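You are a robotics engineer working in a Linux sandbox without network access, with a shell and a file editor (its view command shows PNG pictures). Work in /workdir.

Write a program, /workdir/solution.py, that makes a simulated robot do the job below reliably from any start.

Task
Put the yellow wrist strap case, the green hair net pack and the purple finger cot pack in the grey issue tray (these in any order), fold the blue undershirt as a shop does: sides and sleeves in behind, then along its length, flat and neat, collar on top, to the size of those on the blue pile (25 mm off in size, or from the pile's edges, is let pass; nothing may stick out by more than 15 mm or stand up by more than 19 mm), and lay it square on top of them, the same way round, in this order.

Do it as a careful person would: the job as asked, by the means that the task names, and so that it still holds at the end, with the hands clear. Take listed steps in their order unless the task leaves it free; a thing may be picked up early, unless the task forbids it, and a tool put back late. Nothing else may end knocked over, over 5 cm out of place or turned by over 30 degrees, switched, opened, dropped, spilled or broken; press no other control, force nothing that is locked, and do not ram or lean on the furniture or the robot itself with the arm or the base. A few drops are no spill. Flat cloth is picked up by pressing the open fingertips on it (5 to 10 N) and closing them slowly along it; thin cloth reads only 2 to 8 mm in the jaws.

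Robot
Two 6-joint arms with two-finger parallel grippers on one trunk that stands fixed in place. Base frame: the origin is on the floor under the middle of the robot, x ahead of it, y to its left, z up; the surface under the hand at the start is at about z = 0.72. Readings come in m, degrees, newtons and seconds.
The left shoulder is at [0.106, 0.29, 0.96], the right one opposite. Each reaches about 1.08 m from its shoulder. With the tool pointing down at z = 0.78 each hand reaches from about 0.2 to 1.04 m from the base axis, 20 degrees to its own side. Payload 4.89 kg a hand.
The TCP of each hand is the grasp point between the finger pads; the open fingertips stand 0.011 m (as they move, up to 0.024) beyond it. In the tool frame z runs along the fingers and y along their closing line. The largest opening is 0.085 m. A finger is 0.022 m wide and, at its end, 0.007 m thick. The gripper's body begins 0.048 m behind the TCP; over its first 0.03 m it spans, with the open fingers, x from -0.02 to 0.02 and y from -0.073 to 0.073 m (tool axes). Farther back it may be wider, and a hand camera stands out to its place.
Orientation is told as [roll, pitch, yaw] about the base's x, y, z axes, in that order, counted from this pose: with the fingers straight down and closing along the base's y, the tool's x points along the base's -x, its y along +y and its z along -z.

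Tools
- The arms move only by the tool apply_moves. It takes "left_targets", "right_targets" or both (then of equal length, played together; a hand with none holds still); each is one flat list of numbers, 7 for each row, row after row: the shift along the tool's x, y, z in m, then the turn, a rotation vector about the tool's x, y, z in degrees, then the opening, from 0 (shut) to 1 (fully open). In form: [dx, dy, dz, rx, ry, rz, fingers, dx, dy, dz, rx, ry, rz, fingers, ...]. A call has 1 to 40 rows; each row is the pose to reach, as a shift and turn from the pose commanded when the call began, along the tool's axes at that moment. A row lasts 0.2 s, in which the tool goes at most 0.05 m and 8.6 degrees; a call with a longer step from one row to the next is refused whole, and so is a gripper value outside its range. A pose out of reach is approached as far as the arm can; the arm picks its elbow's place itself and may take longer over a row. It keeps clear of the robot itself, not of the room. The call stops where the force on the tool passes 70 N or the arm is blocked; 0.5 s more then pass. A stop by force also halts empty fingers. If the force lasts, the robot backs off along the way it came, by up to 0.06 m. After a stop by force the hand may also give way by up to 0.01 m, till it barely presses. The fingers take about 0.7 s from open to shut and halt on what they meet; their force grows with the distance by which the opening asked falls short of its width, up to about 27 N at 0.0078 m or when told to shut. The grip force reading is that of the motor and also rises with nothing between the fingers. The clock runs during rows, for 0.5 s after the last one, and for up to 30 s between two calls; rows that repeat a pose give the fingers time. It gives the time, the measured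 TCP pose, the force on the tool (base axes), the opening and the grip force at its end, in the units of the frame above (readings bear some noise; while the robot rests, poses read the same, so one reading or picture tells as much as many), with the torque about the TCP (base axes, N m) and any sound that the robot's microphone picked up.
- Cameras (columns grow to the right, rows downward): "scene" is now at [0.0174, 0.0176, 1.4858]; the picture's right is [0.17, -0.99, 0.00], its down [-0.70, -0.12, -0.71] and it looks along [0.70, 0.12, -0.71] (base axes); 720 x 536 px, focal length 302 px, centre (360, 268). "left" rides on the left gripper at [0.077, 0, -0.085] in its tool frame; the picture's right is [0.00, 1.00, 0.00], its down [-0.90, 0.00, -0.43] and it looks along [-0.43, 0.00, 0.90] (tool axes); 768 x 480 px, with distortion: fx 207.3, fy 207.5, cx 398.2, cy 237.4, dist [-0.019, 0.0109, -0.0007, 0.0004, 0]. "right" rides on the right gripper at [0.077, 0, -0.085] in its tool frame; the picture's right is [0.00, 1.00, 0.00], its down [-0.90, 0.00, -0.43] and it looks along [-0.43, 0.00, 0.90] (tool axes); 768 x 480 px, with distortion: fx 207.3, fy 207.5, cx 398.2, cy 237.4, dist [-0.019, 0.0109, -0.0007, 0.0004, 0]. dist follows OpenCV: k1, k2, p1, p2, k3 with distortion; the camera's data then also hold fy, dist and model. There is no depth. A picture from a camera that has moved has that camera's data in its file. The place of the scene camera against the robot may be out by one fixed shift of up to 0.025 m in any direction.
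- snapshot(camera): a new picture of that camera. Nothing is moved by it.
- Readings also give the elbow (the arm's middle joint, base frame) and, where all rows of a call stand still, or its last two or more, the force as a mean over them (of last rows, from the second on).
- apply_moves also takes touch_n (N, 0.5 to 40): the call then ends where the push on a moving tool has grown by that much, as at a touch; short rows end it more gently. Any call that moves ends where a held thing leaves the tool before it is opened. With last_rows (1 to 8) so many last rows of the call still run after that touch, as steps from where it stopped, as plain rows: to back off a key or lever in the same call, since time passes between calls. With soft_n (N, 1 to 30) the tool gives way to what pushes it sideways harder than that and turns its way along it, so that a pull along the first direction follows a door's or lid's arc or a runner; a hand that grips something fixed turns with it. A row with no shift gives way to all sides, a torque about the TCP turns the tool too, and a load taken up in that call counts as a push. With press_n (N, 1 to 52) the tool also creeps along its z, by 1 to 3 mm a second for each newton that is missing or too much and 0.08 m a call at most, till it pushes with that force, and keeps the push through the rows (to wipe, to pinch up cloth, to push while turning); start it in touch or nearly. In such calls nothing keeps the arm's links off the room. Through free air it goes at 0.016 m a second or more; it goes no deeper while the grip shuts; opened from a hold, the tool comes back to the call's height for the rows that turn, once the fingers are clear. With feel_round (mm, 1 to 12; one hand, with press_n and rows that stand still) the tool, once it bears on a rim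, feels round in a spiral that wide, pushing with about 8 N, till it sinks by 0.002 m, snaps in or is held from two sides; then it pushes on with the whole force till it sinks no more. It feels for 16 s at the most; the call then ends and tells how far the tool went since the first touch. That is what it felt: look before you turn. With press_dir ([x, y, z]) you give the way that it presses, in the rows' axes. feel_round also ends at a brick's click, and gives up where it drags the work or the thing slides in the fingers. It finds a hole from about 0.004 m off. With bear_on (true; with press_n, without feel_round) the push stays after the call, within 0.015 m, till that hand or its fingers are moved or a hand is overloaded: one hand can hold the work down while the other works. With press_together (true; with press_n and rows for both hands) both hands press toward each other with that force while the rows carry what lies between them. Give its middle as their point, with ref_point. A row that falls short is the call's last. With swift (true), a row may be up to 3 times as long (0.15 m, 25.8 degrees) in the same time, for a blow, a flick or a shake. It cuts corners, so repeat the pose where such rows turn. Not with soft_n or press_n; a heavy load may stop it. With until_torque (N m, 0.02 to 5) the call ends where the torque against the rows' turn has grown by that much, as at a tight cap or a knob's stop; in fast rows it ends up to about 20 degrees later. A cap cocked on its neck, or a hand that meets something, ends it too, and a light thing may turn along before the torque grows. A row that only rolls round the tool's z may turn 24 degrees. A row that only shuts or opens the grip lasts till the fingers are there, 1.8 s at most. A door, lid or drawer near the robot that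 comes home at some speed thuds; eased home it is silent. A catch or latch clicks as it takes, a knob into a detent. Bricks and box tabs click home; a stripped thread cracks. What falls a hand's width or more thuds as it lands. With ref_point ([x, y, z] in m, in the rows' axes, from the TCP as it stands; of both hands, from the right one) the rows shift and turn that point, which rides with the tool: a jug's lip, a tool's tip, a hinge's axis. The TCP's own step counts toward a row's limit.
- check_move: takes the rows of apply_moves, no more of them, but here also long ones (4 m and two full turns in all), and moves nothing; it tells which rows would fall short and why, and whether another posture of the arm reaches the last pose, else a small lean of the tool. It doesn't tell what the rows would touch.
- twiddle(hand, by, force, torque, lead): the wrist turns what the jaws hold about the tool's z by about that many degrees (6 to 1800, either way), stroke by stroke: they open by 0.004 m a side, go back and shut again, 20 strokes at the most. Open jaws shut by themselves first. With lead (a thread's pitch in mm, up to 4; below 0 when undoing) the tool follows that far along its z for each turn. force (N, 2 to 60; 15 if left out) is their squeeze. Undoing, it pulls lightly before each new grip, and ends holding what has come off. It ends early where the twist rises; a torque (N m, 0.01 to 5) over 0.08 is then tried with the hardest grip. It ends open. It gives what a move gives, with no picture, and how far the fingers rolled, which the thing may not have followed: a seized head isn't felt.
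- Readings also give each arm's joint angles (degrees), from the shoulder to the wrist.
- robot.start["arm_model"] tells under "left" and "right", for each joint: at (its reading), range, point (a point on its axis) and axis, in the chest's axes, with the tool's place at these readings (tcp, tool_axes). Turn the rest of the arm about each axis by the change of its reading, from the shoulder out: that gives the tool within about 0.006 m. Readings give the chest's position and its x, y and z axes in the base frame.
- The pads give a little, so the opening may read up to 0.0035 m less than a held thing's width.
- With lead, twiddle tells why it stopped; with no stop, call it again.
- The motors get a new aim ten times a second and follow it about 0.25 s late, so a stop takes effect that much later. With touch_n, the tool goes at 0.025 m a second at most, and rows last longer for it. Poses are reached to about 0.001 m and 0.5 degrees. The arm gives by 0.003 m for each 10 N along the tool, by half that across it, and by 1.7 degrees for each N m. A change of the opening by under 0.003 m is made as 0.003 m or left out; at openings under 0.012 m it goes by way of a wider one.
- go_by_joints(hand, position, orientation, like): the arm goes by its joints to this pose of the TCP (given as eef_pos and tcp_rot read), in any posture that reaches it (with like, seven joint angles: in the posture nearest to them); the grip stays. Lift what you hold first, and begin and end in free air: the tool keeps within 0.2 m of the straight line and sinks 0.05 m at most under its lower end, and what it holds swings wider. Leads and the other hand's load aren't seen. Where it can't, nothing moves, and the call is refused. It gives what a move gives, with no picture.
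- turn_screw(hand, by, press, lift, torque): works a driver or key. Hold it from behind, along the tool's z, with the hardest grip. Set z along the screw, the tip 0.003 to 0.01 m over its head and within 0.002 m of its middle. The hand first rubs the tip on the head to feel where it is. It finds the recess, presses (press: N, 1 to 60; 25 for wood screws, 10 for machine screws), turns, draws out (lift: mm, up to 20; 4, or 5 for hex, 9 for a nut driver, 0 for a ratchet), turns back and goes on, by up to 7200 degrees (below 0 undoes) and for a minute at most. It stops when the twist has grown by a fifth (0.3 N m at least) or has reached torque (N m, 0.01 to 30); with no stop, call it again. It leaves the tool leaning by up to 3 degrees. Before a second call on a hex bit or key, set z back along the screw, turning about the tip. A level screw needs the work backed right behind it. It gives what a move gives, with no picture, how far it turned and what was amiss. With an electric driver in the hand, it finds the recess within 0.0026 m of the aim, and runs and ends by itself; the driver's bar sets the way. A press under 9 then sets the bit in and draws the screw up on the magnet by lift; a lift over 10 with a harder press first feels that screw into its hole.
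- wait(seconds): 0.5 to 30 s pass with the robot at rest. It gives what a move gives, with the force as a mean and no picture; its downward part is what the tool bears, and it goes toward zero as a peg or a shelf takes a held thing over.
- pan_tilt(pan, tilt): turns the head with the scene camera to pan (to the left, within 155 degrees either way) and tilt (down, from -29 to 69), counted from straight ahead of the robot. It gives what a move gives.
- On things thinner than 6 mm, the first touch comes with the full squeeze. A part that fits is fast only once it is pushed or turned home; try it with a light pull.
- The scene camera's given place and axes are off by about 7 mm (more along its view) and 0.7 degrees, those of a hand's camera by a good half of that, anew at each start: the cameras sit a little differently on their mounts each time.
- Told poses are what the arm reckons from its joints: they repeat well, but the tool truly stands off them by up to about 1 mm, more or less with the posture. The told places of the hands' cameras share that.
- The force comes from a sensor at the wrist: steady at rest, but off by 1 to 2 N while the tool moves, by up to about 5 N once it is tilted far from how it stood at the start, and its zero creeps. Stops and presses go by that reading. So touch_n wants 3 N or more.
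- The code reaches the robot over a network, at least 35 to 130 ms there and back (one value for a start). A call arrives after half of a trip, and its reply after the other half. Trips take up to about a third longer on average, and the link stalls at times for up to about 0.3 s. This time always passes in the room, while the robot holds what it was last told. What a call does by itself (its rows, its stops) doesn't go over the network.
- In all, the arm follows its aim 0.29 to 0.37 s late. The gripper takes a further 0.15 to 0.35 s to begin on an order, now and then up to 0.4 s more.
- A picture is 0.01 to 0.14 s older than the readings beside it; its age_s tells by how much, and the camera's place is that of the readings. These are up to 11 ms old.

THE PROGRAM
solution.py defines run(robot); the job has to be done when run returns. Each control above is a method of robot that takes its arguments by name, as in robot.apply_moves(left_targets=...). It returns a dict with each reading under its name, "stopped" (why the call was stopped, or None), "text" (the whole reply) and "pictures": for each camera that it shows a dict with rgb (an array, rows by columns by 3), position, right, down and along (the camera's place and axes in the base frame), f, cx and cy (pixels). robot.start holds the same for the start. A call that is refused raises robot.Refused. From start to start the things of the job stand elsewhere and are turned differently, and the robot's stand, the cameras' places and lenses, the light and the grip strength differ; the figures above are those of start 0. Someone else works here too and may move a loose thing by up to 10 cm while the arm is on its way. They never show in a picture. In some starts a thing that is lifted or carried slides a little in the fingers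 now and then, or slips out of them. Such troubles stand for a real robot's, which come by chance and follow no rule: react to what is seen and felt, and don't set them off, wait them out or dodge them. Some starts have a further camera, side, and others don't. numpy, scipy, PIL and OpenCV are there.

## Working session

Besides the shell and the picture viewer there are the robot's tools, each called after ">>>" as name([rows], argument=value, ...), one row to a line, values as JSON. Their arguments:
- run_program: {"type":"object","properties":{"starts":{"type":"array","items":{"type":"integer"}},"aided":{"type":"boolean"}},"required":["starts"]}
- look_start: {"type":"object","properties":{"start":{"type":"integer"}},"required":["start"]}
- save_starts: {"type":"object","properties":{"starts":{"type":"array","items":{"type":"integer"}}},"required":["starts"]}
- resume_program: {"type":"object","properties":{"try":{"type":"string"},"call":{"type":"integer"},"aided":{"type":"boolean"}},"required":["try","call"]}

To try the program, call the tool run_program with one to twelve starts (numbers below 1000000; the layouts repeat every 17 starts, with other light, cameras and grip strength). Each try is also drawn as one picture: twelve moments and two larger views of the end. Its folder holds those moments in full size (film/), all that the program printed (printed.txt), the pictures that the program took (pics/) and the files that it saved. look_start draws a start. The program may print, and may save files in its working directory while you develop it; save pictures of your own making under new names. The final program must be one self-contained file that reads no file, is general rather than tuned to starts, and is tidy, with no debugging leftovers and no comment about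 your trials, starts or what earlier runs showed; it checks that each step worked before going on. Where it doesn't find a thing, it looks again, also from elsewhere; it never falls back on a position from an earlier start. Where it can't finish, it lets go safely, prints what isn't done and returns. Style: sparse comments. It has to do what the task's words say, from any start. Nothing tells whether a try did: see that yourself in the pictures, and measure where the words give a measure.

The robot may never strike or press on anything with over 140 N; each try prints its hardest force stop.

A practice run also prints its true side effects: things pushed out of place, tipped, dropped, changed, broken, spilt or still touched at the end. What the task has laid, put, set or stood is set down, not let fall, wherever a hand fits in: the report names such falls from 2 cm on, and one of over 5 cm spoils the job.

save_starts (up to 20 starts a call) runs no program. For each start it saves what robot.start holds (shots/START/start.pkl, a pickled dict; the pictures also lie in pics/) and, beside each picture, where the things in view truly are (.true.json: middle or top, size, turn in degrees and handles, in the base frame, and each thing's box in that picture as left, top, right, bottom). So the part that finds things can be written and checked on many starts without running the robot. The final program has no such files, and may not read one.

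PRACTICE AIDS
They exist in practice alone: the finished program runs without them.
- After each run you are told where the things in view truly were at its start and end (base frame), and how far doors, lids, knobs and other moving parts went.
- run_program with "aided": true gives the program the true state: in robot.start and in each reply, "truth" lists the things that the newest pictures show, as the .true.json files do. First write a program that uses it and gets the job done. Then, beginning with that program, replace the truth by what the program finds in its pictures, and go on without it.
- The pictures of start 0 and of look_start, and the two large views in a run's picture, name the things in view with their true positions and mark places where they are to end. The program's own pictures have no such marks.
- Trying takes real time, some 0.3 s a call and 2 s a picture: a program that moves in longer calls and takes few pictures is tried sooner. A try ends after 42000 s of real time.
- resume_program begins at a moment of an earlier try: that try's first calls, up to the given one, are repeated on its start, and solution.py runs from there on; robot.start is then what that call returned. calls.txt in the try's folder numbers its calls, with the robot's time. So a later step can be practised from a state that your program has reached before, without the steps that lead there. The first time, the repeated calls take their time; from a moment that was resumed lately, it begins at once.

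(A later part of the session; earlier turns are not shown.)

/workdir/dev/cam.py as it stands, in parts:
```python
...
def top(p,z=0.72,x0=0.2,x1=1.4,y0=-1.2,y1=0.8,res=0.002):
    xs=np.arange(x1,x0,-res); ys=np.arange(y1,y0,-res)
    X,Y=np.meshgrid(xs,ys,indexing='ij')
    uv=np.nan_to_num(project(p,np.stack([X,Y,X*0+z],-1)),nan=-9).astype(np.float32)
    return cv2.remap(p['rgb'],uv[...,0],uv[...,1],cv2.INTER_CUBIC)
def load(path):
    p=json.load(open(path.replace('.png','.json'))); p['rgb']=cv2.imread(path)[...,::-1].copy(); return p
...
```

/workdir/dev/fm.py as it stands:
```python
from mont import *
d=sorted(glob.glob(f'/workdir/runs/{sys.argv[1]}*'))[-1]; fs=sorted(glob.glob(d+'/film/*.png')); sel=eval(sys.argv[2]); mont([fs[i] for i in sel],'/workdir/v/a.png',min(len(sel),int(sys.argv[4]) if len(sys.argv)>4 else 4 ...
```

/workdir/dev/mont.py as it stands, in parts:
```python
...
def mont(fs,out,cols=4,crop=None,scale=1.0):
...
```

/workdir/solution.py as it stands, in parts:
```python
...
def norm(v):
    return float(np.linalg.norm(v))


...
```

View /workdir/start0/pics/000_scene.png

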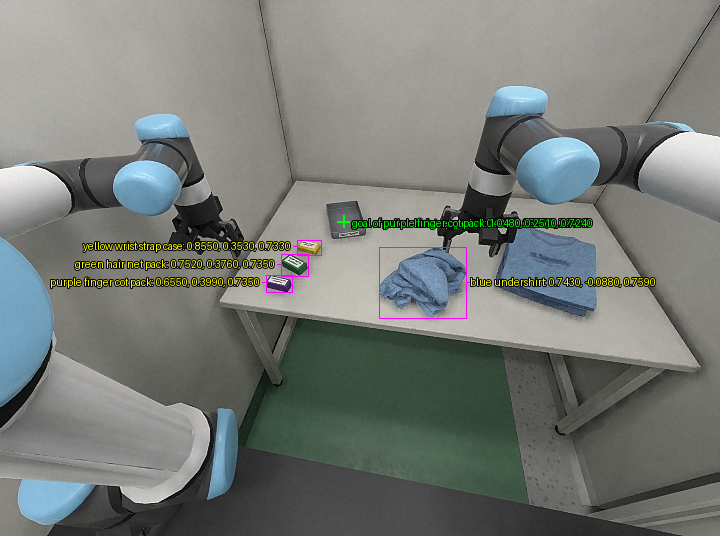

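```bash
cd /workdir && cat dev/cam.py dev/mont.py dev/cloth.py dev/x1.py dev/two.sh; cat shots/4/pics/000_scene.true.json; ls shots/4/pics runs/012_start4 runs/012_start4/pics; cat shots/4/pics/000_scene.json
```

```text
import numpy as np, cv2, json, pickle
def project(p, X):
    X=np.asarray(X,float)-np.asarray(p['position'])
    z=X@np.asarray(p['along']); zz=np.where(z>1e-3,z,np.nan)
    x=X@np.asarray(p['right'])/zz; y=X@np.asarray(p['down'])/zz
    if p.get('dist') is not None:
        k1,k2,p1,p2,k3=p['dist']; r=x*x+y*y; s=1+k1*r+k2*r*r+k3*r**3
        x,y=x*s+2*p1*x*y+p2*(r+2*x*x), y*s+p1*(r+2*y*y)+2*p2*x*y
    return np.stack([p['f']*x+p['cx'],p.get('fy',p['f'])*y+p['cy']],-1)
def top(p,z=0.72,x0=0.2,x1=1.4,y0=-1.2,y1=0.8,res=0.002):
    xs=np.arange(x1,x0,-res); ys=np.arange(y1,y0,-res)
    X,Y=np.meshgrid(xs,ys,indexing='ij')
    uv=np.nan_to_num(project(p,np.stack([X,Y,X*0+z],-1)),nan=-9).astype(np.float32)
    return cv2.remap(p['rgb'],uv[...,0],uv[...,1],cv2.INTER_CUBIC)
def load(path):
    p=json.load(open(path.replace('.png','.json'))); p['rgb']=cv2.imread(path)[...,::-1].copy(); return p
def grid(im,x1,y1,res,step=0.1):
    im=im.copy(); H,W=im.shape[:2]
    for k in range(-30,30):
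        r=int(round((x1-k*step)/res)); c=int(round((y1-k*step)/res))
        if 0<=r<H: im[r,::4]=(255,0,0); cv2.putText(im,f'{k*step:.2f}',(2,r-2),0,0.4,(255,0,0),1)
        if 0<=c<W: im[::4,c]=(255,0,0); cv2.putText(im,f'{k*step:.2f}',(c+2,12),0,0.4,(255,0,0),1)
    return im
def front(p,x,z0,z1,y0,y1,res):
    Z,Y=np.meshgrid(np.arange(z1,z0,-res),np.arange(y1,y0,-res),indexing='ij')
    uv=np.nan_to_num(project(p,np.stack([Y*0+x,Y,Z],-1)),nan=-9).astype(np.float32)
    return cv2.remap(p['rgb'],uv[...,0],uv[...,1],cv2.INTER_CUBIC)
import cv2,numpy as np,sys,glob
def mont(fs,out,cols=4,crop=None,scale=1.0):
    ims=[]
    for f in fs:
        im=cv2.imread(f) if isinstance(f,str) else f
        if crop: im=im[crop[1]:crop[3],crop[0]:crop[2]]
        im=cv2.resize(im,None,fx=scale,fy=scale,interpolation=cv2.INTER_CUBIC if scale>1 else cv2.INTER_AREA)
        if isinstance(f,str): cv2.putText(im,f.split('/')[-1][:-4],(4,16),0,0.55,(0,0,255),1)
        ims.append(im)
    H=max(i.shape[0] for i in ims); W=max(i.shape[1] for i in ims); rows=-(-len(ims)//cols)
    o=np.zeros((rows*H,min(cols,len(ims))*W,3),np.uint8)
    for k,i in enumerate(ims): o[k//cols*H:k//cols*H+i.shape[0],k%cols*W:k%cols*W+i.shape[1]]=i
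    cv2.imwrite(out,o)
"""Stand-in two-layer T-shirt (position based dynamics with self contact)."""
import numpy as np, cv2
from scipy.spatial import Delaunay
from jit import K
# half outline (u,v) from the neck's middle to the hem's middle; flag: the stretch that starts here is sewn
HALF=[((0,0.025),0),((0.045,0.019),0),((0.08,0),1),((0.2,0.06),1),((0.33,0.2),0),((0.25,0.292),1),((0.228,0.262),1),((0.232,0.635),0),((0,0.635),0)]
def mesh(sp,half=HALF):
    pts=[p for p,_ in half]+[(-p[0],p[1]) for p,_ in half[-2:0:-1]]; fl=[f for _,f in half[:-1]]; fl+=fl[::-1]
    B=[];S=[]
    for i,p in enumerate(pts):
        p=np.array(p);q=np.array(pts[(i+1)%len(pts)]); n=max(1,round(np.linalg.norm(q-p)/sp))
        for k in range(n): B.append(p+(q-p)*k/n); S.append(fl[i] or (k==0 and fl[i-1]))
    B=np.array(B);S=np.array(S,bool); poly=(np.array(pts)*1000).astype(np.float32)
    ins=lambda p: cv2.pointPolygonTest(poly,(p[0]*1000,p[1]*1000),True)/1000
    UV=list(B[S]); side=[0]*len(UV); T=[]; TS=[]
    for sd in(1,-1):
        I=[np.array([(i+0.5*(j%2)+0.25*sd)*sp,(j+0.17*sd)*sp*0.866]) for i in range(-25,25) for j in range(45)]
        P=np.vstack([B,[p for p in I if ins(p)>0.55*sp]]); idx=np.zeros(len(P),int); s=np.r_[S,np.zeros(len(P)-len(B),bool)]
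        idx[s]=np.arange(S.sum()); idx[~s]=len(UV)+np.arange((~s).sum()); UV+=list(P[~s]); side+=[sd]*(~s).sum()
        for t in Delaunay(P).simplices:
            if ins(P[t].mean(0))>0.0015: T.append(idx[t][::sd]); TS.append(sd)
    return np.array(UV),np.array(side),np.array(T),np.array(TS)
def v4(n): return np.zeros((n,4),np.float32)
def f1(n): return np.zeros(n,np.float32)
def i1(n): return np.zeros(n,np.int32)
GRID='''
for i in range(NH+2):
    CS[i]=0
for i in range({n}):
    c=({lo}[i]+{hi}[i])*HC+OFF
    k=(int(c.x)+int(c.y)*37+int(c.z)*1117)&NM
    KEY[i]=k
    CS[k]+=1
for i in range(NH+1):
    CS[i+1]+=CS[i]
for i in range({n}):
    k=KEY[i]
    j=CS[k]-1
    CS[k]=j
    ORD[j]=i
    SL[j]={lo}[i]
    SH[j]={hi}[i]
'''
BROAD='''
for i in range(NV):
    a=X[i]
    b=a+V[i]*LOOK
    VL[i]=min(a,b)-MG
    VH[i]=max(a,b)+MG
for i in range(NT):
    TL[i]=min(min(VL[T[i*3]],VL[T[i*3+1]]),VL[T[i*3+2]])
    TH[i]=max(max(VH[T[i*3]],VH[T[i*3+1]]),VH[T[i*3+2]])
for i in range(NE):
    EL[i]=min(VL[E[i*2]],VL[E[i*2+1]])
    EH[i]=max(VH[E[i*2]],VH[E[i*2+1]])
'''+GRID.format(n='NT',lo='TL',hi='TH')+'''
m=0
for i in range(NV):
    a=VL[i]
    b=VH[i]
    c=(a+b)*HC+OFF
    k0=int(c.x)+int(c.y)*37+int(c.z)*1117
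    n=0
    for q in range(9):
        k=(k0+NB[q])&NM
        for j in range(CS[k],CS[k+3]):
            TMP[n]=j
            n+=Z8[signs(min(b-SL[j],SH[j]-a))]
    for q in range(n):
        k=ORD[TMP[q]]*3
        if T[k]!=i and T[k+1]!=i and T[k+2]!=i and m<MAXP:
            P[m]=i
            P[m+1]=T[k]
            P[m+2]=T[k+1]
            P[m+3]=T[k+2]
            m+=4
CNT[0]=m>>2
'''+GRID.format(n='NE',lo='EL',hi='EH')+'''
for i in range(NE):
    a=SL[i]
    b=SH[i]
    e=ORD[i]
    k0=KEY[e]
    n=0
    for q in range(4,9):
        k=(k0+NB[q])&NM
        j0=CS[k]
        if q==4:
            j0=i+1
        for j in range(j0,CS[k+3]):
            TMP[n]=j
            n+=Z8[signs(min(b-SL[j],SH[j]-a))]
    e0=E[e*2]
    e1=E[e*2+1]
    for q in range(n):
        k=ORD[TMP[q]]*2
        j=E[k]
        k=E[k+1]
        P[m]=e0
        P[m+1]=e1
        P[m+2]=j
        P[m+3]=k
        if (j-e0)*(j-e1)*(k-e0)*(k-e1)!=0 and m<MAXP:
            m+=4
CNT[1]=m>>2
'''
EMIT='''
    dd=sqrt(dot(r,r))+1e-9
    r=r/dd
    rv=V[i0]*w0+V[i1]*w1+V[i2]*w2+V[i3]*w3
    if dd+min(dot(rv,r),0.0)*LOOK<HM+sqrt(dot(rv,rv))*0.002 and m<MAXC:
        C[m*4]=i0
        C[m*4+1]=i1
        C[m*4+2]=i2
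        C[m*4+3]=i3
        CW[m]=w0*(1,0,0,0)+w1*(0,1,0,0)+w2*(0,0,1,0)+w3*(0,0,0,1)
        CN[m]=r
        CI[m]=1.0/(w0*w0*W[i0]+w1*w1*W[i1]+w2*w2*W[i2]+w3*w3*W[i3]+0.02)
        CH[m]=min(dd+0.0004,H)
        m+=1
'''
SEG='''
        d1={1}-{0}
        t=sat(dot(p-{0},d1)/dot(d1,d1))
        q=p-{0}-d1*t
        if dot(q,q)<best:
            best=dot(q,q)
            r=q
            {2}=t-1.0
            {3}=-t
            {4}=0.0
'''
NARROW='''
m=0
for k in range(CNT[0]):
    i0=P[k*4]
    i1=P[k*4+1]
    i2=P[k*4+2]
    i3=P[k*4+3]
    p=X[i0]
    a=X[i1]
    b=X[i2]
    c=X[i3]
    d1=b-a
    d2=c-a
    r=p-a
    q=cross(d1,d2)
    q=q/(dot(q,q)+1e-20)
    s=dot(cross(r,d2),q)
    t=dot(cross(d1,r),q)
    w0=1.0
    best=min(min(s,t),1.0-s-t)
    if best<-0.2:
        continue
    if best>=0.0:
        w1=s+t-1.0
        w2=-s
        w3=-t
        r=r-d1*s-d2*t
    else:
        best=9.0
'''+SEG.format('a','b','w1','w2','w3')+SEG.format('b','c','w2','w3','w1')+SEG.format('c','a','w3','w1','w2')+EMIT+'''
for k in range(CNT[0],CNT[1]):
    i0=P[k*4]
    i1=P[k*4+1]
    i2=P[k*4+2]
    i3=P[k*4+3]
    p=X[i0]
    q=X[i2]
    d1=X[i1]-p
    d2=X[i3]-q
    r=p-q
    q=cross(d1,d2)
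    q=cross(r,q/(dot(q,q)+1e-16))
    s=dot(d2,q)
    t=dot(d1,q)
    if min(min(s,t),1.0-max(s,t))<=0.001:
        continue
    r=r+d1*s-d2*t
    w0=1.0-s
    w1=s
    w2=t-1.0
    w3=-t
'''+EMIT+'''
CNT[2]=m
m=0
for i0 in range(NV):
    for k in range(CNT[4]):
        p=X[i0]-BOX[k*5]
        a=BOX[k*5+1]
        b=BOX[k*5+2]
        c=BOX[k*5+3]
        d1=BOX[k*5+4]
        p=dot(p,a)*(1,0,0)+dot(p,b)*(0,1,0)+dot(p,c)*(0,0,1)
        q=p-max(min(p,d1),-d1)
        dd=sqrt(dot(q,q))
        if dd<0.025:
            if dd<1e-6:
                r=c
                dd=p.z-d1.z
            else:
                r=(a*q.x+b*q.y+c*q.z)/dd
            G[m]=i0
            GN[m]=r
            GD[m]=dot(X[i0],r)+min(BR[k]-dd,0.0015)
            GM[m]=BM[k]
            m+=1
CNT[3]=m
for i0 in range(NV):
    N[i0]=0.0
for k in range(NT):
    i0=T[k*3]
    i1=T[k*3+1]
    i2=T[k*3+2]
    r=cross(X[i1]-X[i0],X[i2]-X[i0])
    dd=sqrt(dot(r,r))+1e-12
    s=dot(V[i0]+V[i1]+V[i2],r)/(dd*3.0)
    r=r*(s*(abs(s)+0.15)*AIR)
    N[i0]-=r
    N[i1]-=r
    N[i2]-=r
'''
STEP='''
for it in range(NS):
    if (it&1)==0:
        for i in range(NV):
            F[i]=N[i]+(0,0,-9.81)
        for k in range(NBE):
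            i0=BE[k*4]
            i1=BE[k*4+1]
            i2=BE[k*4+2]
            i3=BE[k*4+3]
            w=BW[k]
            w0=w.x
            w1=w.y
            w2=w.z
            w3=w.w
            a=X[i0]
            r=(X[i1]-a)*w1+(X[i2]-a)*w2+(X[i3]-a)*w3
            d=dot(r,r)
            b=r-BP[k]
            b=b*min(YIELD/sqrt(dot(b,b)+1e-12),1.0)
            BP[k]=r-b
            r=(r*(1.0+d*(0.17+d*0.09))+b*HYST+(V[i0]*w0+V[i1]*w1+V[i2]*w2+V[i3]*w3)*BD)*BK[k]
            F[i0]-=r*w0
            F[i1]-=r*w1
            F[i2]-=r*w2
            F[i3]-=r*w3
    for i in range(NV):
        a=X[i]
        D[i]=(V[i]*DAMP+F[i]*DT)*DT
        X0[i]=a
        X[i]=a+D[i]
    for k in range(CNT[5]):
        i=A[k]
        X[i]=X0[i]+AD[k]
    for k in range(NE):
        i0=E[k*2]
        i1=E[k*2+1]
        a=X[i0]
        b=X[i1]
        r=b-a
        d=1.0-L[k]/sqrt(dot(r,r))
        r=r*(max(d,d*SOFT)*EW[k])
        X[i0]=a+r*W[i0]
        X[i1]=b-r*W[i1]
    for k in range(CNT[2]):
        i0=C[k*4]
        i1=C[k*4+1]
        i2=C[k*4+2]
        i3=C[k*4+3]
        w=CW[k]
        w0=w.x
        w1=w.y
        w2=w.z
        w3=w.w
        n=CN[k]
        a=X[i0]
        r=(X[i1]-a)*w1+(X[i2]-a)*w2+(X[i3]-a)*w3
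        d=CH[k]-dot(r,n)
        if d>0.0:
            b=X0[i0]
            r=r-((X0[i1]-b)*w1+(X0[i2]-b)*w2+(X0[i3]-b)*w3)
            r=r-n*dot(r,n)
            r=(n*d-r*min(d*MU/sqrt(dot(r,r)+1e-20),1.0))*CI[k]
            X[i0]=a+r*(w0*W[i0])
            X[i1]+=r*(w1*W[i1])
            X[i2]+=r*(w2*W[i2])
            X[i3]+=r*(w3*W[i3])
    for k in range(CNT[3]):
        i=G[k]
        a=X[i]
        n=GN[k]
        d=GD[k]-dot(a,n)
        if d>0.0:
            r=a-X0[i]
            r=r-n*dot(r,n)
            X[i]=a+(n*d-r*min(d*GM[k]/sqrt(dot(r,r)+1e-20),1.0))*W[i]
    for i in range(NV):
        V[i]=(X[i]-X0[i])*IDT
'''
class Cloth:
    """Positions are kept relative to ORIGIN for float32's sake."""
    ORIGIN=np.array([0.7,0,0.72])
    def __init__(s,sp=0.025,bend=0.02,h=0.0022,mu=0.5,air=1.3,hyst=1.0,yld=0.15,soft=0.03,half=HALF):
        s.UV,s.side,s.T,s.TS=mesh(sp,half); T=s.T; nv=len(s.UV); s.h=h; s.dt=0.005; ns=10; ed={}
        for t,sd in zip(T,s.TS):
            for k in range(3): ed.setdefault(tuple(sorted((t[k],t[(k+1)%3]))),[]).append((t[(k+2)%3],sd))
        rng=np.random.default_rng(0); keys=list(ed); keys=[keys[i] for i in rng.permutation(len(keys))]; E=np.array(keys); s.E=E
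        cr=lambda a,b:a[0]*b[1]-a[1]*b[0]; U=s.UV
        area=sum(abs(cr(U[t[1]]-U[t[0]],U[t[2]]-U[t[0]]))/2 for t in T); rho=0.16; m=rho*area/nv; s.m=m; B=rho*9.81*bend**3
        BE=[];BW=[];BK=[]
        for (a,b) in keys:
            o=ed[a,b]
            if len(o)==2 and o[0][1]==o[1][1]:
                c,d=o[0][0],o[1][0]; e=U[b]-U[a]; l=np.linalg.norm(e); hc,hd=[max(abs(cr(e,U[x]-U[a]))/l,1e-4) for x in(c,d)]; tc,td=[(U[x]-U[a])@e/l/l for x in(c,d)]
                w=np.array([-(1-tc)/hc-(1-td)/hd,-tc/hc-td/hd,1/hc,1/hd]); BE.append((a,b,c,d)); BW.append(w); BK.append(min(B*2*l/(hc+hd)/m,3e4/(w@w)))
        ne=len(E); MAXP=1600000; MAXC=60000; NH=8192; dt=s.dt/ns
        e=s.e=dict(NV=nv,NT=len(T),NE=ne,NBE=len(BE),NS=ns,DT=dt,IDT=1/dt,H=h,HM=h+0.0006,MU=mu,SOFT=soft,DAMP=1-0.4*dt,BD=0.006,HYST=hyst,YIELD=yld,AIR=0.5*1.2*air/6/m,
            X=v4(nv),X0=v4(nv),V=v4(nv),F=v4(nv),N=v4(nv),D=v4(nv),W=f1(nv)+1,T=T.astype(np.int32).ravel(),E=E.astype(np.int32).ravel(),L=np.linalg.norm(U[E[:,0]]-U[E[:,1]],axis=1).astype(np.float32),EW=f1(ne)+0.5,
            BE=np.array(BE,np.int32).ravel(),BW=np.array(BW,np.float32),BK=np.array(BK,np.float32),BP=v4(len(BE)),VL=v4(nv),VH=v4(nv),TL=v4(len(T)),TH=v4(len(T)),EL=v4(ne),EH=v4(ne),SL=v4(ne),SH=v4(ne),
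            KEY=i1(ne),ORD=i1(ne),TMP=i1(10*ne),CS=i1(NH+8),NH=NH+2,NM=NH-1,HC=0.5/(sp*1.25),OFF=(200,200,200),NB=np.array([-1+37*j+1117*k for k in(-1,0,1) for j in(-1,0,1)],np.int32),Z8=np.array([1]+[0]*7+[1]+[0]*7,np.int32),
            LOOK=0.008,MG=(h/2+0.0007,)*3,P=i1(MAXP+8),MAXP=MAXP,MAXC=MAXC,CNT=i1(8),C=i1(4*MAXC),CW=v4(MAXC),CN=v4(MAXC),CI=f1(MAXC),CH=f1(MAXC),
            BOX=v4(100),BR=f1(20),BM=f1(20),G=i1(nv*8),GN=v4(nv*8),GD=f1(nv*8),GM=f1(nv*8),A=i1(nv),AD=v4(nv))
        s.broad,s.narrow,s.sub=K(BROAD,e),K(NARROW,e),K(STEP,e); s.Xb=v4(nv)+9; s.pinned=np.zeros(0,int)
    @property
    def x(s): return s.e['X'][:,:3]+s.ORIGIN
    def set(s,x): s.e['X'][:,:3]=x-s.ORIGIN; s.e['V'][:]=0; s.Xb+=9
    def box(s,k,c,R,half,mu,r=None):
        e=s.e; r=s.h/2 if r is None else r
        e['BOX'][5*k,:3]=np.array(c)-s.ORIGIN; e['BOX'][5*k+1:5*k+4,:3]=np.array(R).T; e['BOX'][5*k+4,:3]=half; e['BM'][k]=mu; e['BR'][k]=r; e['CNT'][4]=max(e['CNT'][4],k+1)
    def pin(s,idx):
        e=s.e; s.pinned=np.array(idx,int); e['W'][:]=1; e['W'][s.pinned]=0; e['A'][:len(idx)]=idx; e['CNT'][5]=len(idx)
        e['EW'][:]=1/np.maximum(e['W'][s.E].sum(1),1)
    def step(s,target=None):
        e=s.e; X=e['X']
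        if len(s.pinned): e['AD'][:len(s.pinned),:3]=(target-s.ORIGIN-X[s.pinned,:3])/e['NS']
        if np.abs(X-s.Xb).max()>0.0007: s.broad(); s.Xb[:]=X
        s.narrow(); s.sub()
    def crossings(s):
        from scipy.spatial import cKDTree
        x=s.x; pr=cKDTree(x[s.E].mean(1)).sparse_distance_matrix(cKDTree(x[s.T].mean(1)),0.028,output_type='ndarray'); E=s.E[pr['i']];T=s.T[pr['j']]
        ok=~(E[:,:,None]==T[:,None,:]).any((1,2)); E=E[ok];T=T[ok]
        o=x[E[:,0]];d=x[E[:,1]]-o;a=x[T[:,0]];e1=x[T[:,1]]-a;e2=x[T[:,2]]-a;p=np.cross(d,e2);det=(e1*p).sum(1)+1e-30;t=o-a;u=(t*p).sum(1)/det;q=np.cross(t,e1);v=(d*q).sum(1)/det;w=(e2*q).sum(1)/det
        return int(((u>0)&(v>0)&(u+v<1)&(w>0)&(w<1)).sum())
RAST='''
for k in range(NT[0]):
    a=S[k*3]
    b=S[k*3+1]
    c=S[k*3+2]
    lo=max(min(min(a,b),c)+0.999,0.0)
    hi=min(max(max(a,b),c)+1.0,SZ[0])
    d1=b-a
    d2=c-a
    inv=1.0/(d1.x*d2.y-d1.y*d2.x+1e-12)
    for y in range(int(lo.y),int(hi.y)):
        py=float(y)-a.y
        for x in range(int(lo.x),int(hi.x)):
            px=float(x)-a.x
            s=(px*d2.y-py*d2.x)*inv
            t=(d1.x*py-d1.y*px)*inv
            if min(min(s,t),1.0-s-t)>=-1e-5:
                z=a.z+d1.z*s+d2.z*t
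                i=y*NT[1]+x
                if z>ZB[i]:
                    ZB[i]=z
                    ID[i]=k
                    BS[i]=s
                    BT[i]=t
'''
_r=dict(S=v4(120000),NT=i1(2),SZ=v4(1),ZB=f1(800*800),ID=i1(800*800),BS=f1(800*800),BT=f1(800*800)); _k=K(RAST,_r)
def raster(tri,cam,W,H):
    q=(tri-cam['position'])@np.array([cam['right'],cam['down'],cam['along']]).T; keep=np.where(q[...,2].min(1)>0.015)[0]; q=q[keep].reshape(-1,3)
    _r['S'][:len(q),:3]=np.c_[cam['f']*q[:,0]/q[:,2]+cam['cx'],cam['f']*q[:,1]/q[:,2]+cam['cy'],1/q[:,2]]
    _r['NT'][:]=len(keep),W; _r['SZ'][0]=W,H,0,0; _r['ZB'][:]=0; _r['ID'][:]=-1; _k(); g=lambda k:_r[k][:W*H].reshape(H,W)
    return np.r_[keep,-1][g('ID')],g('BS'),g('BT'),g('ZB')
def box_tris(c,R,half,cell=9):
    out=[]; half=np.array(half,float)
    for ax in range(3):
        i,j=(ax+1)%3,(ax+2)%3; ni,nj=[int(np.ceil(2*half[k]/cell)) for k in(i,j)]
        for sg in(-1,1):
            g=np.zeros((ni+1,nj+1,3)); g[...,ax]=sg; g[...,i]=np.linspace(-1,1,ni+1)[:,None]; g[...,j]=np.linspace(-1,1,nj+1)
            out+=[np.stack([g[:-1,:-1],g[1:,:-1],g[1:,1:]],2).reshape(-1,3,3),np.stack([g[:-1,:-1],g[1:,1:],g[:-1,1:]],2).reshape(-1,3,3)]
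    return np.vstack(out)*half@np.array(R).T+c
def render(cl,things,cam,W,H):
    x=cl.x; tri=np.vstack([x[cl.T]]+[t for t,_ in things]); nt=len(cl.T)
    col=np.vstack([np.tile([100,136,176],(nt,1))]+[np.tile(c,(len(t),1)) for t,c in things]+[[[140,140,135]]]).astype(np.float32)
    n=np.cross(tri[:,1]-tri[:,0],tri[:,2]-tri[:,0]); n/=np.linalg.norm(n,axis=1)[:,None]+1e-12
    fac=np.sign(((cam['position']-tri[:,0])*n).sum(1)); n*=fac[:,None]
    col[:-1]*=(0.72+0.28*n@np.array([-0.35,0.25,0.9]))[:,None]; col[:nt][fac[:nt]<0]*=0.85
    ID,S,T,Z=raster(tri,cam,W,H); im=col[ID]; m=(ID>=0)&(ID<nt); k=ID[m]; u=cl.UV[cl.T[k]]
    uv=u[:,0]+(u[:,1]-u[:,0])*S[m][:,None]+(u[:,2]-u[:,0])*T[m][:,None]; c=im[m]; fr=(cl.TS[k]>0)&(fac[k]>0)
    c[fr&(abs(uv[:,0])<0.062)&(abs(uv[:,1]-0.16)<0.013)&(uv[:,0]%0.014<0.011)]*=[0.55,0.55,0.65]
    rr=np.hypot(uv[:,0]/0.08,uv[:,1]/np.where(cl.TS[k]>0,0.06,0.03)); c[(rr>1)&(rr<1.25)]*=0.88
    im[m]=c; return im
from fake import *; import sys,time
globals().update({k:v for k,v in core.items() if not k.startswith('__')})
T=0.72
def pinch(a,pts,w=0.035,z=T):
    P=lambda h,w,dz=0: Pose(at(pts[h][0],z+0.001+dz+tip_drop(pts[h][1],w)),pts[h][1],w)
    a.go({h:P(h,w,0.07) for h in pts}); a.go({h:P(h,w) for h in pts},speed=0.2); a.play(); a.go({h:P(h,0).but(p=a.pose(h).p+[0,0,0.002]) for h in pts}); a.play()
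def release(a,hs):
    a.go({h:a.pose(h).but(width=0.04) for h in hs}); a.go({h:a.pose(h).but(by=[0,0,0.08]) for h in hs}); a.play()
def arc(a,to,height,n=8,z1=0.012,speed=0.24):
    q={h:a.pose(h) for h in to}
    for k in range(1,n+1):
        t=math.pi*k/n; a.go({h:q[h].toward(q[h].but(at(to[h],T+0.024+z1)),(1-math.cos(t))/2).but(by=[0,0,height[h]*math.sin(t)]) for h in to},speed=speed)
if __name__=='__main__':
    t0=time.time(); f=Fake(1); f.flat([0.85,-0.03],-90,-1); f.wait(1.5); a=Arms(f); f.top()
    sg=1 if f.uv(0.2,0.5)[0]<0.85 else -1
    pinch(a,{'left':(f.uv(sg*0.232,0.62),tool(-80)),'right':(f.uv(sg*0.315,0.215),tool(80))})
    yl,yr=a.pose('left').p[1],a.pose('right').p[1]
    G=lambda x,z,dz,dx,l: {'left':Pose([x,yl,z],turn([0,1,0],-l)@tool(-80),0),'right':Pose([x-dx,yr,z+dz],turn([0,1,0],-l)@tool(80),0)}
    a.go(G(0.8,1.3,0.085,0,30)); a.go(G(0.95,1.3,0.085,0,60)); a.level(3); a.play(); f.snap()
    a.go(G(0.52,0.85,0.085,0,0),speed=0.24); a.play(); f.snap()
    a.go({'left':Pose([0.6,yl,0.765],tool(-80),0),'right':Pose([0.685,yr,0.765],tool(80),0)},speed=0.15); a.play(); f.snap(); release(a,HANDS); f.top()
    pl,pr=f.uv(-sg*0.232,0.62),f.uv(-sg*0.315,0.215)
    pinch(a,{'left':(pl,tool(-80)),'right':(pr,tool(80))})
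    arc(a,{'left':pl-[0.19,0,0],'right':pr-[0.36,0,0]},{'left':0.06,'right':0.12}); a.play(); release(a,HANDS); f.top(); f.save('/tmp/strip.pkl')
    pl,pr=f.uv(-sg*0.11,0.03),f.uv(sg*0.11,0.03)
    pinch(a,{'left':(pl,tool(0)),'right':(pr,tool(0))}); f.film=0.8
    arc(a,{'left':f.uv(-sg*0.11,0.62),'right':f.uv(sg*0.11,0.62)},{'left':0.17,'right':0.17},z1=0.02); a.play(); f.film=None; release(a,HANDS); f.top(); f.save('/tmp/packet.pkl')
    f.out(); print(time.time()-t0,f.t)
python $1 0 $2 & python $1 1 $2; wait; python -c "
from mont import *; mont(['/tmp/o0.png','/tmp/o1.png'],'../v/a.png',1,scale=${3:-1})"
{"time_s": 0.0, "things": [{"name": "yellow wrist strap case", "centre": [0.678, 0.432, 0.733], "size": [0.08, 0.048, 0.026], "yaw": -84.0, "tilt": 0, "foot_top_z": [0.72, 0.746], "box": [275, 251, 306, 269]}, {"name": "tray", "top": [0.888, 0.401, 0.724], "size": [0.134, 0.204], "yaw": -123.0}, {"name": "green hair net pack", "centre": [0.568, 0.374, 0.735], "size": [0.084, 0.044, 0.03], "yaw": -91.0, "tilt": 0, "foot_top_z": [0.72, 0.75], "box": [276, 279, 312, 305]}, {"name": "purple finger cot pack", "centre": [0.488, 0.367, 0.735], "size": [0.076, 0.034, 0.03], "yaw": 80.0, "tilt": 0, "foot_top_z": [0.72, 0.75], "box": [268, 303, 302, 329]}, {"name": "blue undershirt", "centre": [0.69, -0.026, 0.759], "corners": [[0.756, -0.136, 0.766], [0.832, -0.001, 0.723], [0.568, 0.083, 0.732], [0.567, -0.098, 0.725]], "top_z": 0.832, "own_corners": [[0.561, 0.005, 0.722], [0.642, -0.012, 0.722], [0.684, -0.096, 0.721], [0.598, 0.086, 0.721]], "lies_open": 0.14, "neck": [0.811, -0.023, 0.722], "box": [395, 241, 494, 332]}]}runs/012_start4:
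calls.txt
film
film.png
log.txt
pics
printed.txt
solution.py

runs/012_start4/pics:
063_scene.json
063_scene.png
065_scene.json
065_scene.png
069_scene.json
069_scene.png

shots/4/pics:
000_left.json
000_left.png
000_left.true.json
000_right.json
000_right.png
000_right.true.json
000_scene.json
000_scene.png
000_scene.true.json
{"position": [0.0124, 0.0264, 1.4815], "right": [0.2592, -0.9658, 0.0], "down": [-0.7095, -0.1904, -0.6785], "along": [0.6553, 0.1758, -0.7346], "f": 356.0, "cx": 360.0, "cy": 268.0, "age_s": 0.1}
```

```bash
cd /workdir/dev && for r in 004_start4 005_start4 006_start4 007_start4 008_start4 009_start4 010_start4 011_start4 012_start4; do echo $r $(ls ../runs/$r/pics | grep scene.png | tr '\n' ' '); done; cat > rv.py <<'E'
import sys,glob
from mont import mont
from cam import *
ims=[]
for r in sys.argv[1].split(','):
  for f in sorted(glob.glob(f'/workdir/runs/{r}*start4/pics/*scene.png')):
    p=load(f); im=cv2.imread(f)[60:440,230:690].copy(); cv2.putText(im,r+' '+f[-13:-10],(4,24),0,0.8,(0,0,255),2); ims.append(im)
mont(ims,'/workdir/v/a.png',5,scale=0.72)
E
python rv.py 004,005,006,007,008
```

```text
004_start4 000_scene.png 006_scene.png 008_scene.png 013_scene.png 015_scene.png 020_scene.png 023_scene.png 030_scene.png 032_scene.png 035_scene.png
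005_start4 026_scene.png 028_scene.png 034_scene.png 037_scene.png 039_scene.png
006_start4 037_scene.png 040_scene.png 042_scene.png 049_scene.png 056_scene.png
007_start4 041_scene.png 043_scene.png 052_scene.png 060_scene.png
008_start4 041_scene.png 043_scene.png 052_scene.png 061_scene.png
009_start4 000_scene.png
010_start4 043_scene.png 045_scene.png 054_scene.png
011_start4 056_scene.png 065_scene.png
012_start4 063_scene.png 065_scene.png 069_scene.png
```

View /workdir/v/a.png

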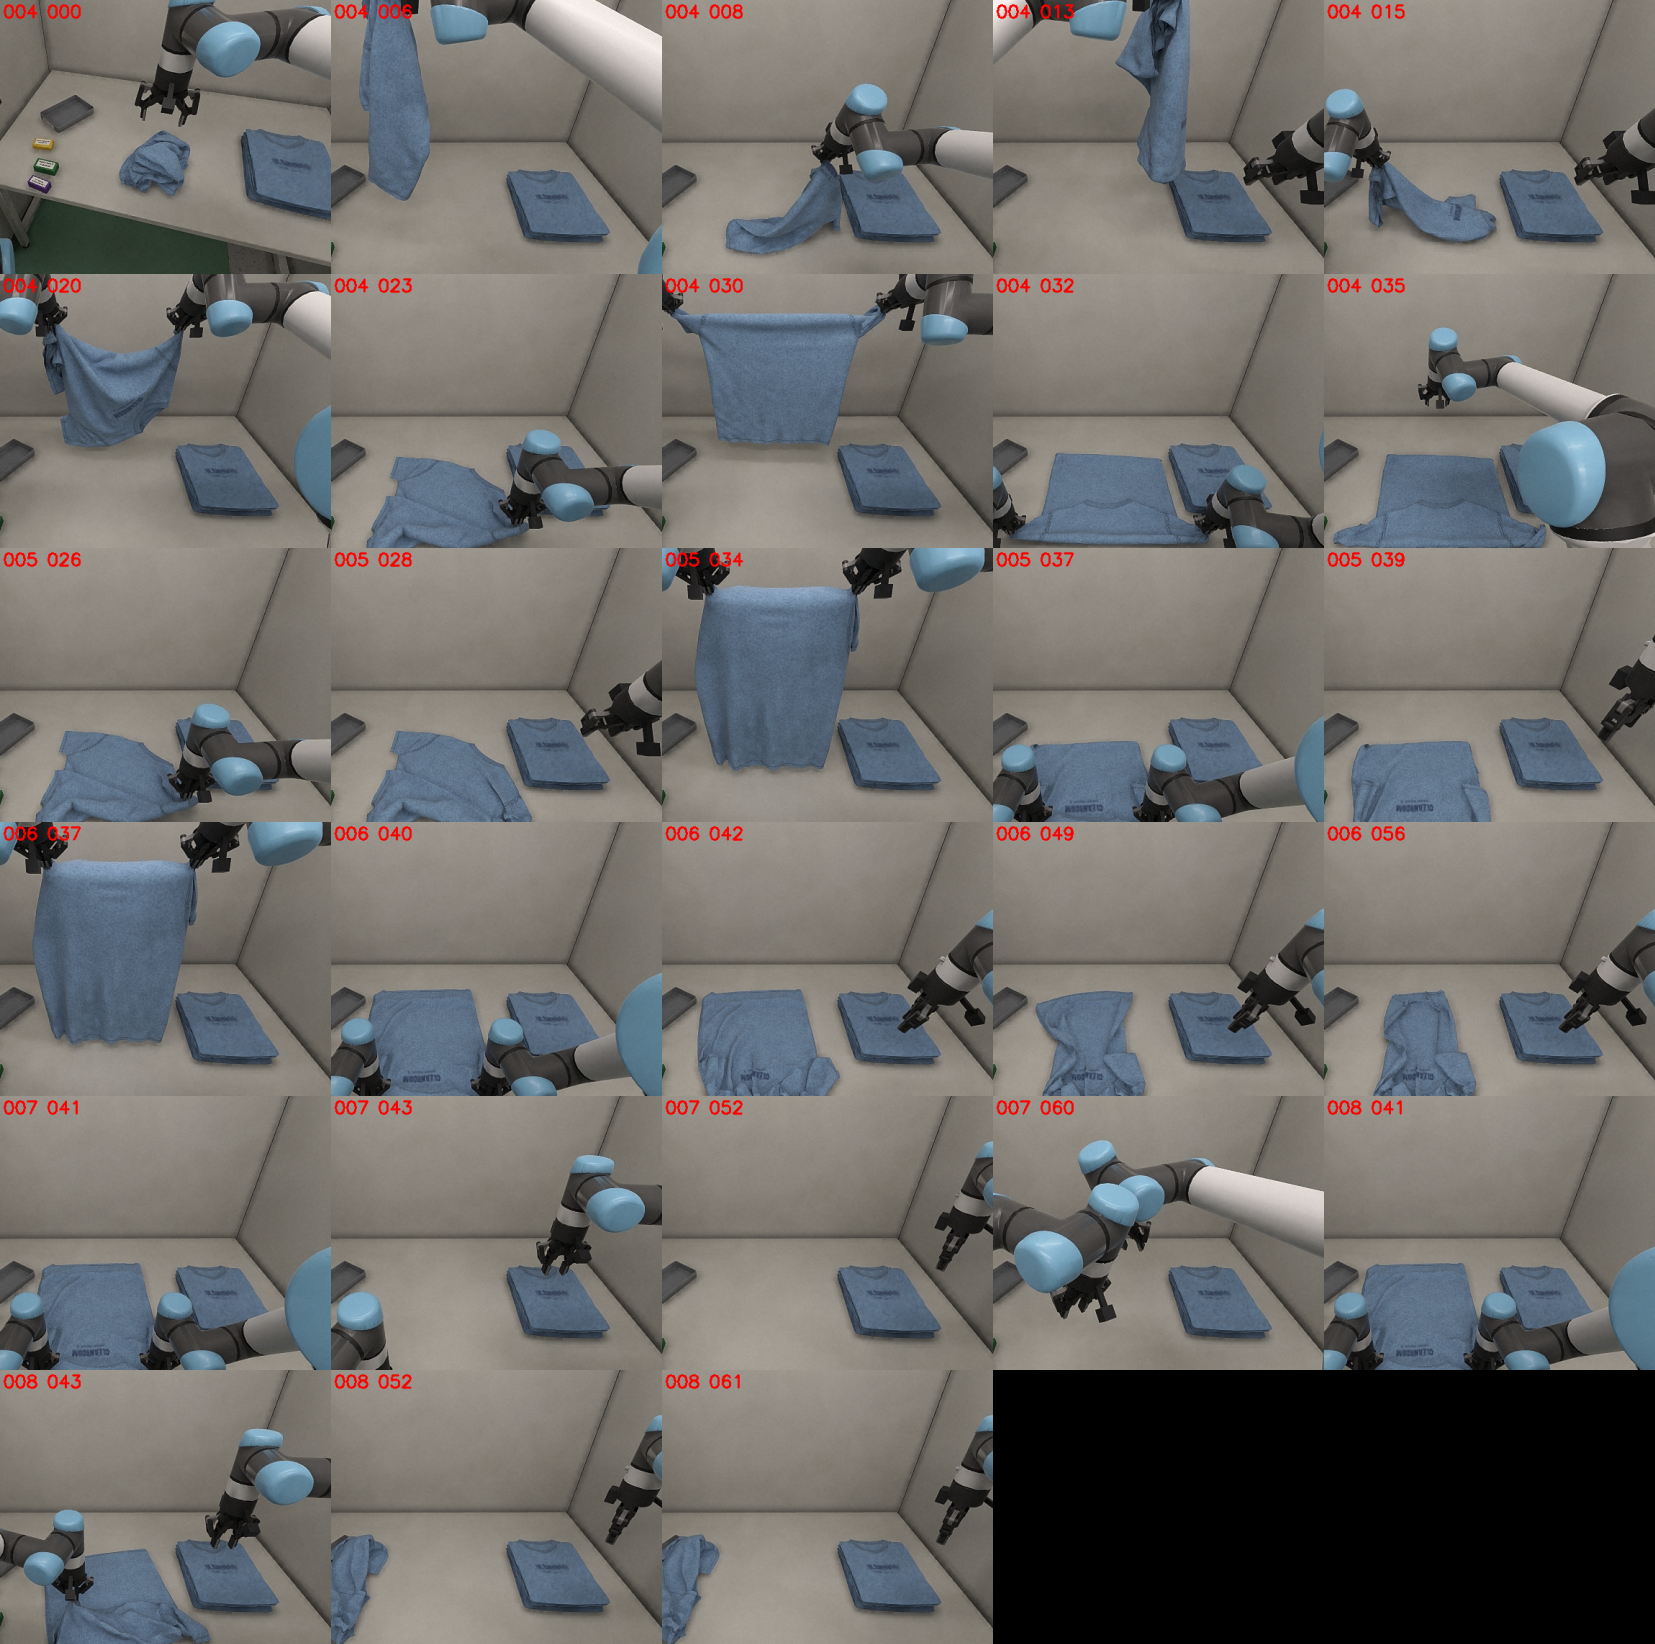

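```bash
cd /workdir/dev && cat > /tmp/q.py <<'E'
import sys,glob
sys.path.insert(0,'/workdir/dev')
from mont import mont
from cam import *
ims=[]
best=[]
for s in range(17):
    t=[t for t in json.load(open(f'/workdir/shots/{s}/pics/000_scene.true.json'))['things'] if t['name']=='blue undershirt']
    if not t: continue
    c=np.array(t[0]['centre'])
    for h in('left','right'):
        p=load(f'/workdir/shots/{s}/pics/000_{h}.png'); best.append((np.linalg.norm(c-p['position']),s,h,t[0]))
best.sort(key=lambda x:x[0])
for d,s,h,t in best[:3]:
    p=load(f'/workdir/shots/{s}/pics/000_{h}.png'); c=t['centre']; im=top(p,0.725,c[0]-0.2,c[0]+0.2,c[1]-0.22,c[1]+0.22,0.0009)[...,::-1].copy()
    for k,q in enumerate(t['own_corners']+[t['neck']]): cv2.putText(im,'hhssn'[k],(int((c[1]+0.22-q[1])/0.0009)-4,int((c[0]+0.2-q[0])/0.0009)+4),0,0.5,(0,0,255),1)
    ims.append(im); print(d,s,h)
for r in ('010','011','012'):
  for f in sorted(glob.glob(f'/workdir/runs/{r}*start4/pics/*scene.png')):
    im=cv2.imread(f)[80:524,170:660].copy(); cv2.putText(im,r+' '+f[-13:-10],(4,24),0,0.8,(0,0,255),2); ims.append(im)
mont(ims,'/workdir/v/a.png',4,scale=0.85)
E
python /tmp/q.py; sed -n '/^def run/,$p' ../runs/004_start4/solution.py; cut -c1-330 ../runs/004_start4/log.txt 2>/dev/null | grep snap | sed "s/'corners.*top_z//" ; grep snap ../runs/004_start4/printed.txt | sed "s/{'corners.*top_z//" | cut -c1-260
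```

```text
0.370088111130309 14 right
0.4057864462990355 5 right
0.42230716309340516 12 right
def run(robot):
    e=Ex(robot); a=e.a; T=e.T; robot=e.r
    c=np.array(robot.shirt['own_corners']+[robot.shirt['neck']]); m=np.array(robot.shirt['centre'])
    robot.pan_tilt(pan=0,tilt=35)
    a.move('left',[0.5,0.4,1.0])
    if m[0]>0.72:
        a.move('right',[0.5,-0.4,1.0]); a.level()
        e.pinch('left',c[3][:2],yaw=heading(c[3]-m))
        a.move('left',by=[0,0.12,0.15]); a.play(); c=e.look()
        e.pinch('right',c[2][:2],yaw=heading(c[2]-m))
    else:
        e.pinch('right',c[4][:2],0.04)
        i=e.trail('right',0.1); c=e.look()
        d=unit((a.pose('right').p-c[i])[:2])
        e.pinch('left',c[i][:2]+0.02*d,yaw=heading(d))
        e.park('right')
        j=e.trail('left',-0.15); c=e.look()
        j=2+int(c[2:4,1].argmin()); d=unit((a.pose('left').p-c[j])[:2])
        e.pinch('right',c[j][:2]+0.015*d,yaw=heading(d))
        a.go({h:Pose([0.85,-0.05+0.2*SIDE[h],1.3],tool(0,45),0) for h in HANDS}); a.level(2); a.play(); e.look()
        a.go({h:Pose([0.85,-0.05+0.2*SIDE[h],1.2],tool(0,45),0) for h in HANDS})
        a.go({h:Pose([0.5,-0.05+0.2*SIDE[h],0.85],tool(0,0),0) for h in HANDS},speed=0.3)
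        e.park('left'); a.play(); c=e.look()
        k=5-j; d=unit((np.array(robot.shirt['centre'])-c[k])[:2])
        e.pinch('left',c[k][:2]+0.015*d,yaw=heading(d))
    e.stretch(0.85,1.35,0.52,0.7); e.look()
    w=norm(a.pose('left').p-a.pose('right').p)-0.02
    a.go({h:Pose([1.02,-0.05+w/2*SIDE[h],1.25],tool(0,75),0) for h in HANDS})
    a.go({h:Pose([0.75,-0.05+w/2*SIDE[h],0.95],tool(0,40),0) for h in HANDS},speed=0.3)
    a.go({h:Pose([0.52,-0.05+w/2*SIDE[h],0.78],tool(0,10),0) for h in HANDS},speed=0.24); a.play(); e.look()
    e.park('left'); e.park('right'); a.move('right',[0.85,-0.05,1.05],tool(0,25)); a.play(); e.look(); e.look('right')
#5 [162s t=None] snap scene ': 1.517, 'own_corners': [[0.638, 0.092, 0.943], [0.595, 0.07, 0.945], [0.717, 0.075, 1.178], [0.702, 0.182, 1.221]], 'lies_open': 0.09, 'neck': [0.732, 0.128, 1.471]}
#7 [212s t=None] snap scene ': 1.039, 'own_corners': [[0.641, 0.097, 0.722], [0.612, 0.069, 0.721], [0.704, -0.206, 0.722], [0.724, -0.163, 0.752]], 'lies_open': 0.14, 'neck': [0.701, -0.2, 0.971]}
#11 [393s t=None] snap scene ': 1.538, 'own_corners': [[0.71, -0.172, 1.278], [0.71, -0.152, 1.38], [0.776, -0.166, 1.012], [0.805, -0.202, 0.965]], 'lies_open': 0.09, 'neck': [0.724, -0.293, 0.985]}
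#13 [465s t=None] snap scene ': 1.025, 'own_corners': [[0.643, 0.158, 0.758], [0.667, 0.146, 0.858], [0.764, -0.147, 0.721], [0.806, -0.203, 0.721]], 'lies_open': 0.23, 'neck': [0.696, -0.266, 0.726]}
#17 [756s t=None] snap scene ': 1.327, 'own_corners': [[0.91, 0.168, 1.049], [0.868, 0.164, 1.161], [0.922, 0.115, 0.792], [0.894, -0.254, 1.301]], 'lies_open': 0.13, 'neck': [0.896, -0.216, 0.943]}
#19 [834s t=None] snap scene ': 0.852, 'own_corners': [[0.683, 0.161, 0.722], [0.507, 0.181, 0.722], [0.886, 0.118, 0.721], [0.526, -0.252, 0.823]], 'lies_open': 0.52, 'neck': [0.774, -0.231, 0.723]}
#24 [1111s t=None] snap scene ': 1.386, 'own_corners': [[0.837, -0.272, 0.858], [0.882, 0.167, 0.862], [0.903, 0.282, 1.345], [0.896, -0.361, 1.362]], 'lies_open': 0.14, 'neck': [0.902, -0.057, 1.195]}
#26 [1173s t=None] snap scene ': 0.773, 'own_corners': [[0.839, -0.299, 0.722], [0.903, 0.145, 0.722], [0.559, 0.274, 0.735], [0.552, -0.365, 0.746]], 'lies_open': 0.61, 'neck': [0.66, -0.061, 0.726]}
#28 [1228s t=None] snap scene ': 0.755, 'own_corners': [[0.84, -0.302, 0.722], [0.895, 0.144, 0.722], [0.55, 0.269, 0.728], [0.545, -0.387, 0.733]], 'lies_open': 0.63, 'neck': [0.66, -0.069, 0.726]}
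#29 [1229s t=None] snap right ': 0.755, 'own_corners': [[0.84, -0.302, 0.722], [0.895, 0.144, 0.722], [0.55, 0.269, 0.728], [0.545, -0.387, 0.733]], 'lies_open': 0.63, 'neck': [0.66, -0.069, 0.726]}
```

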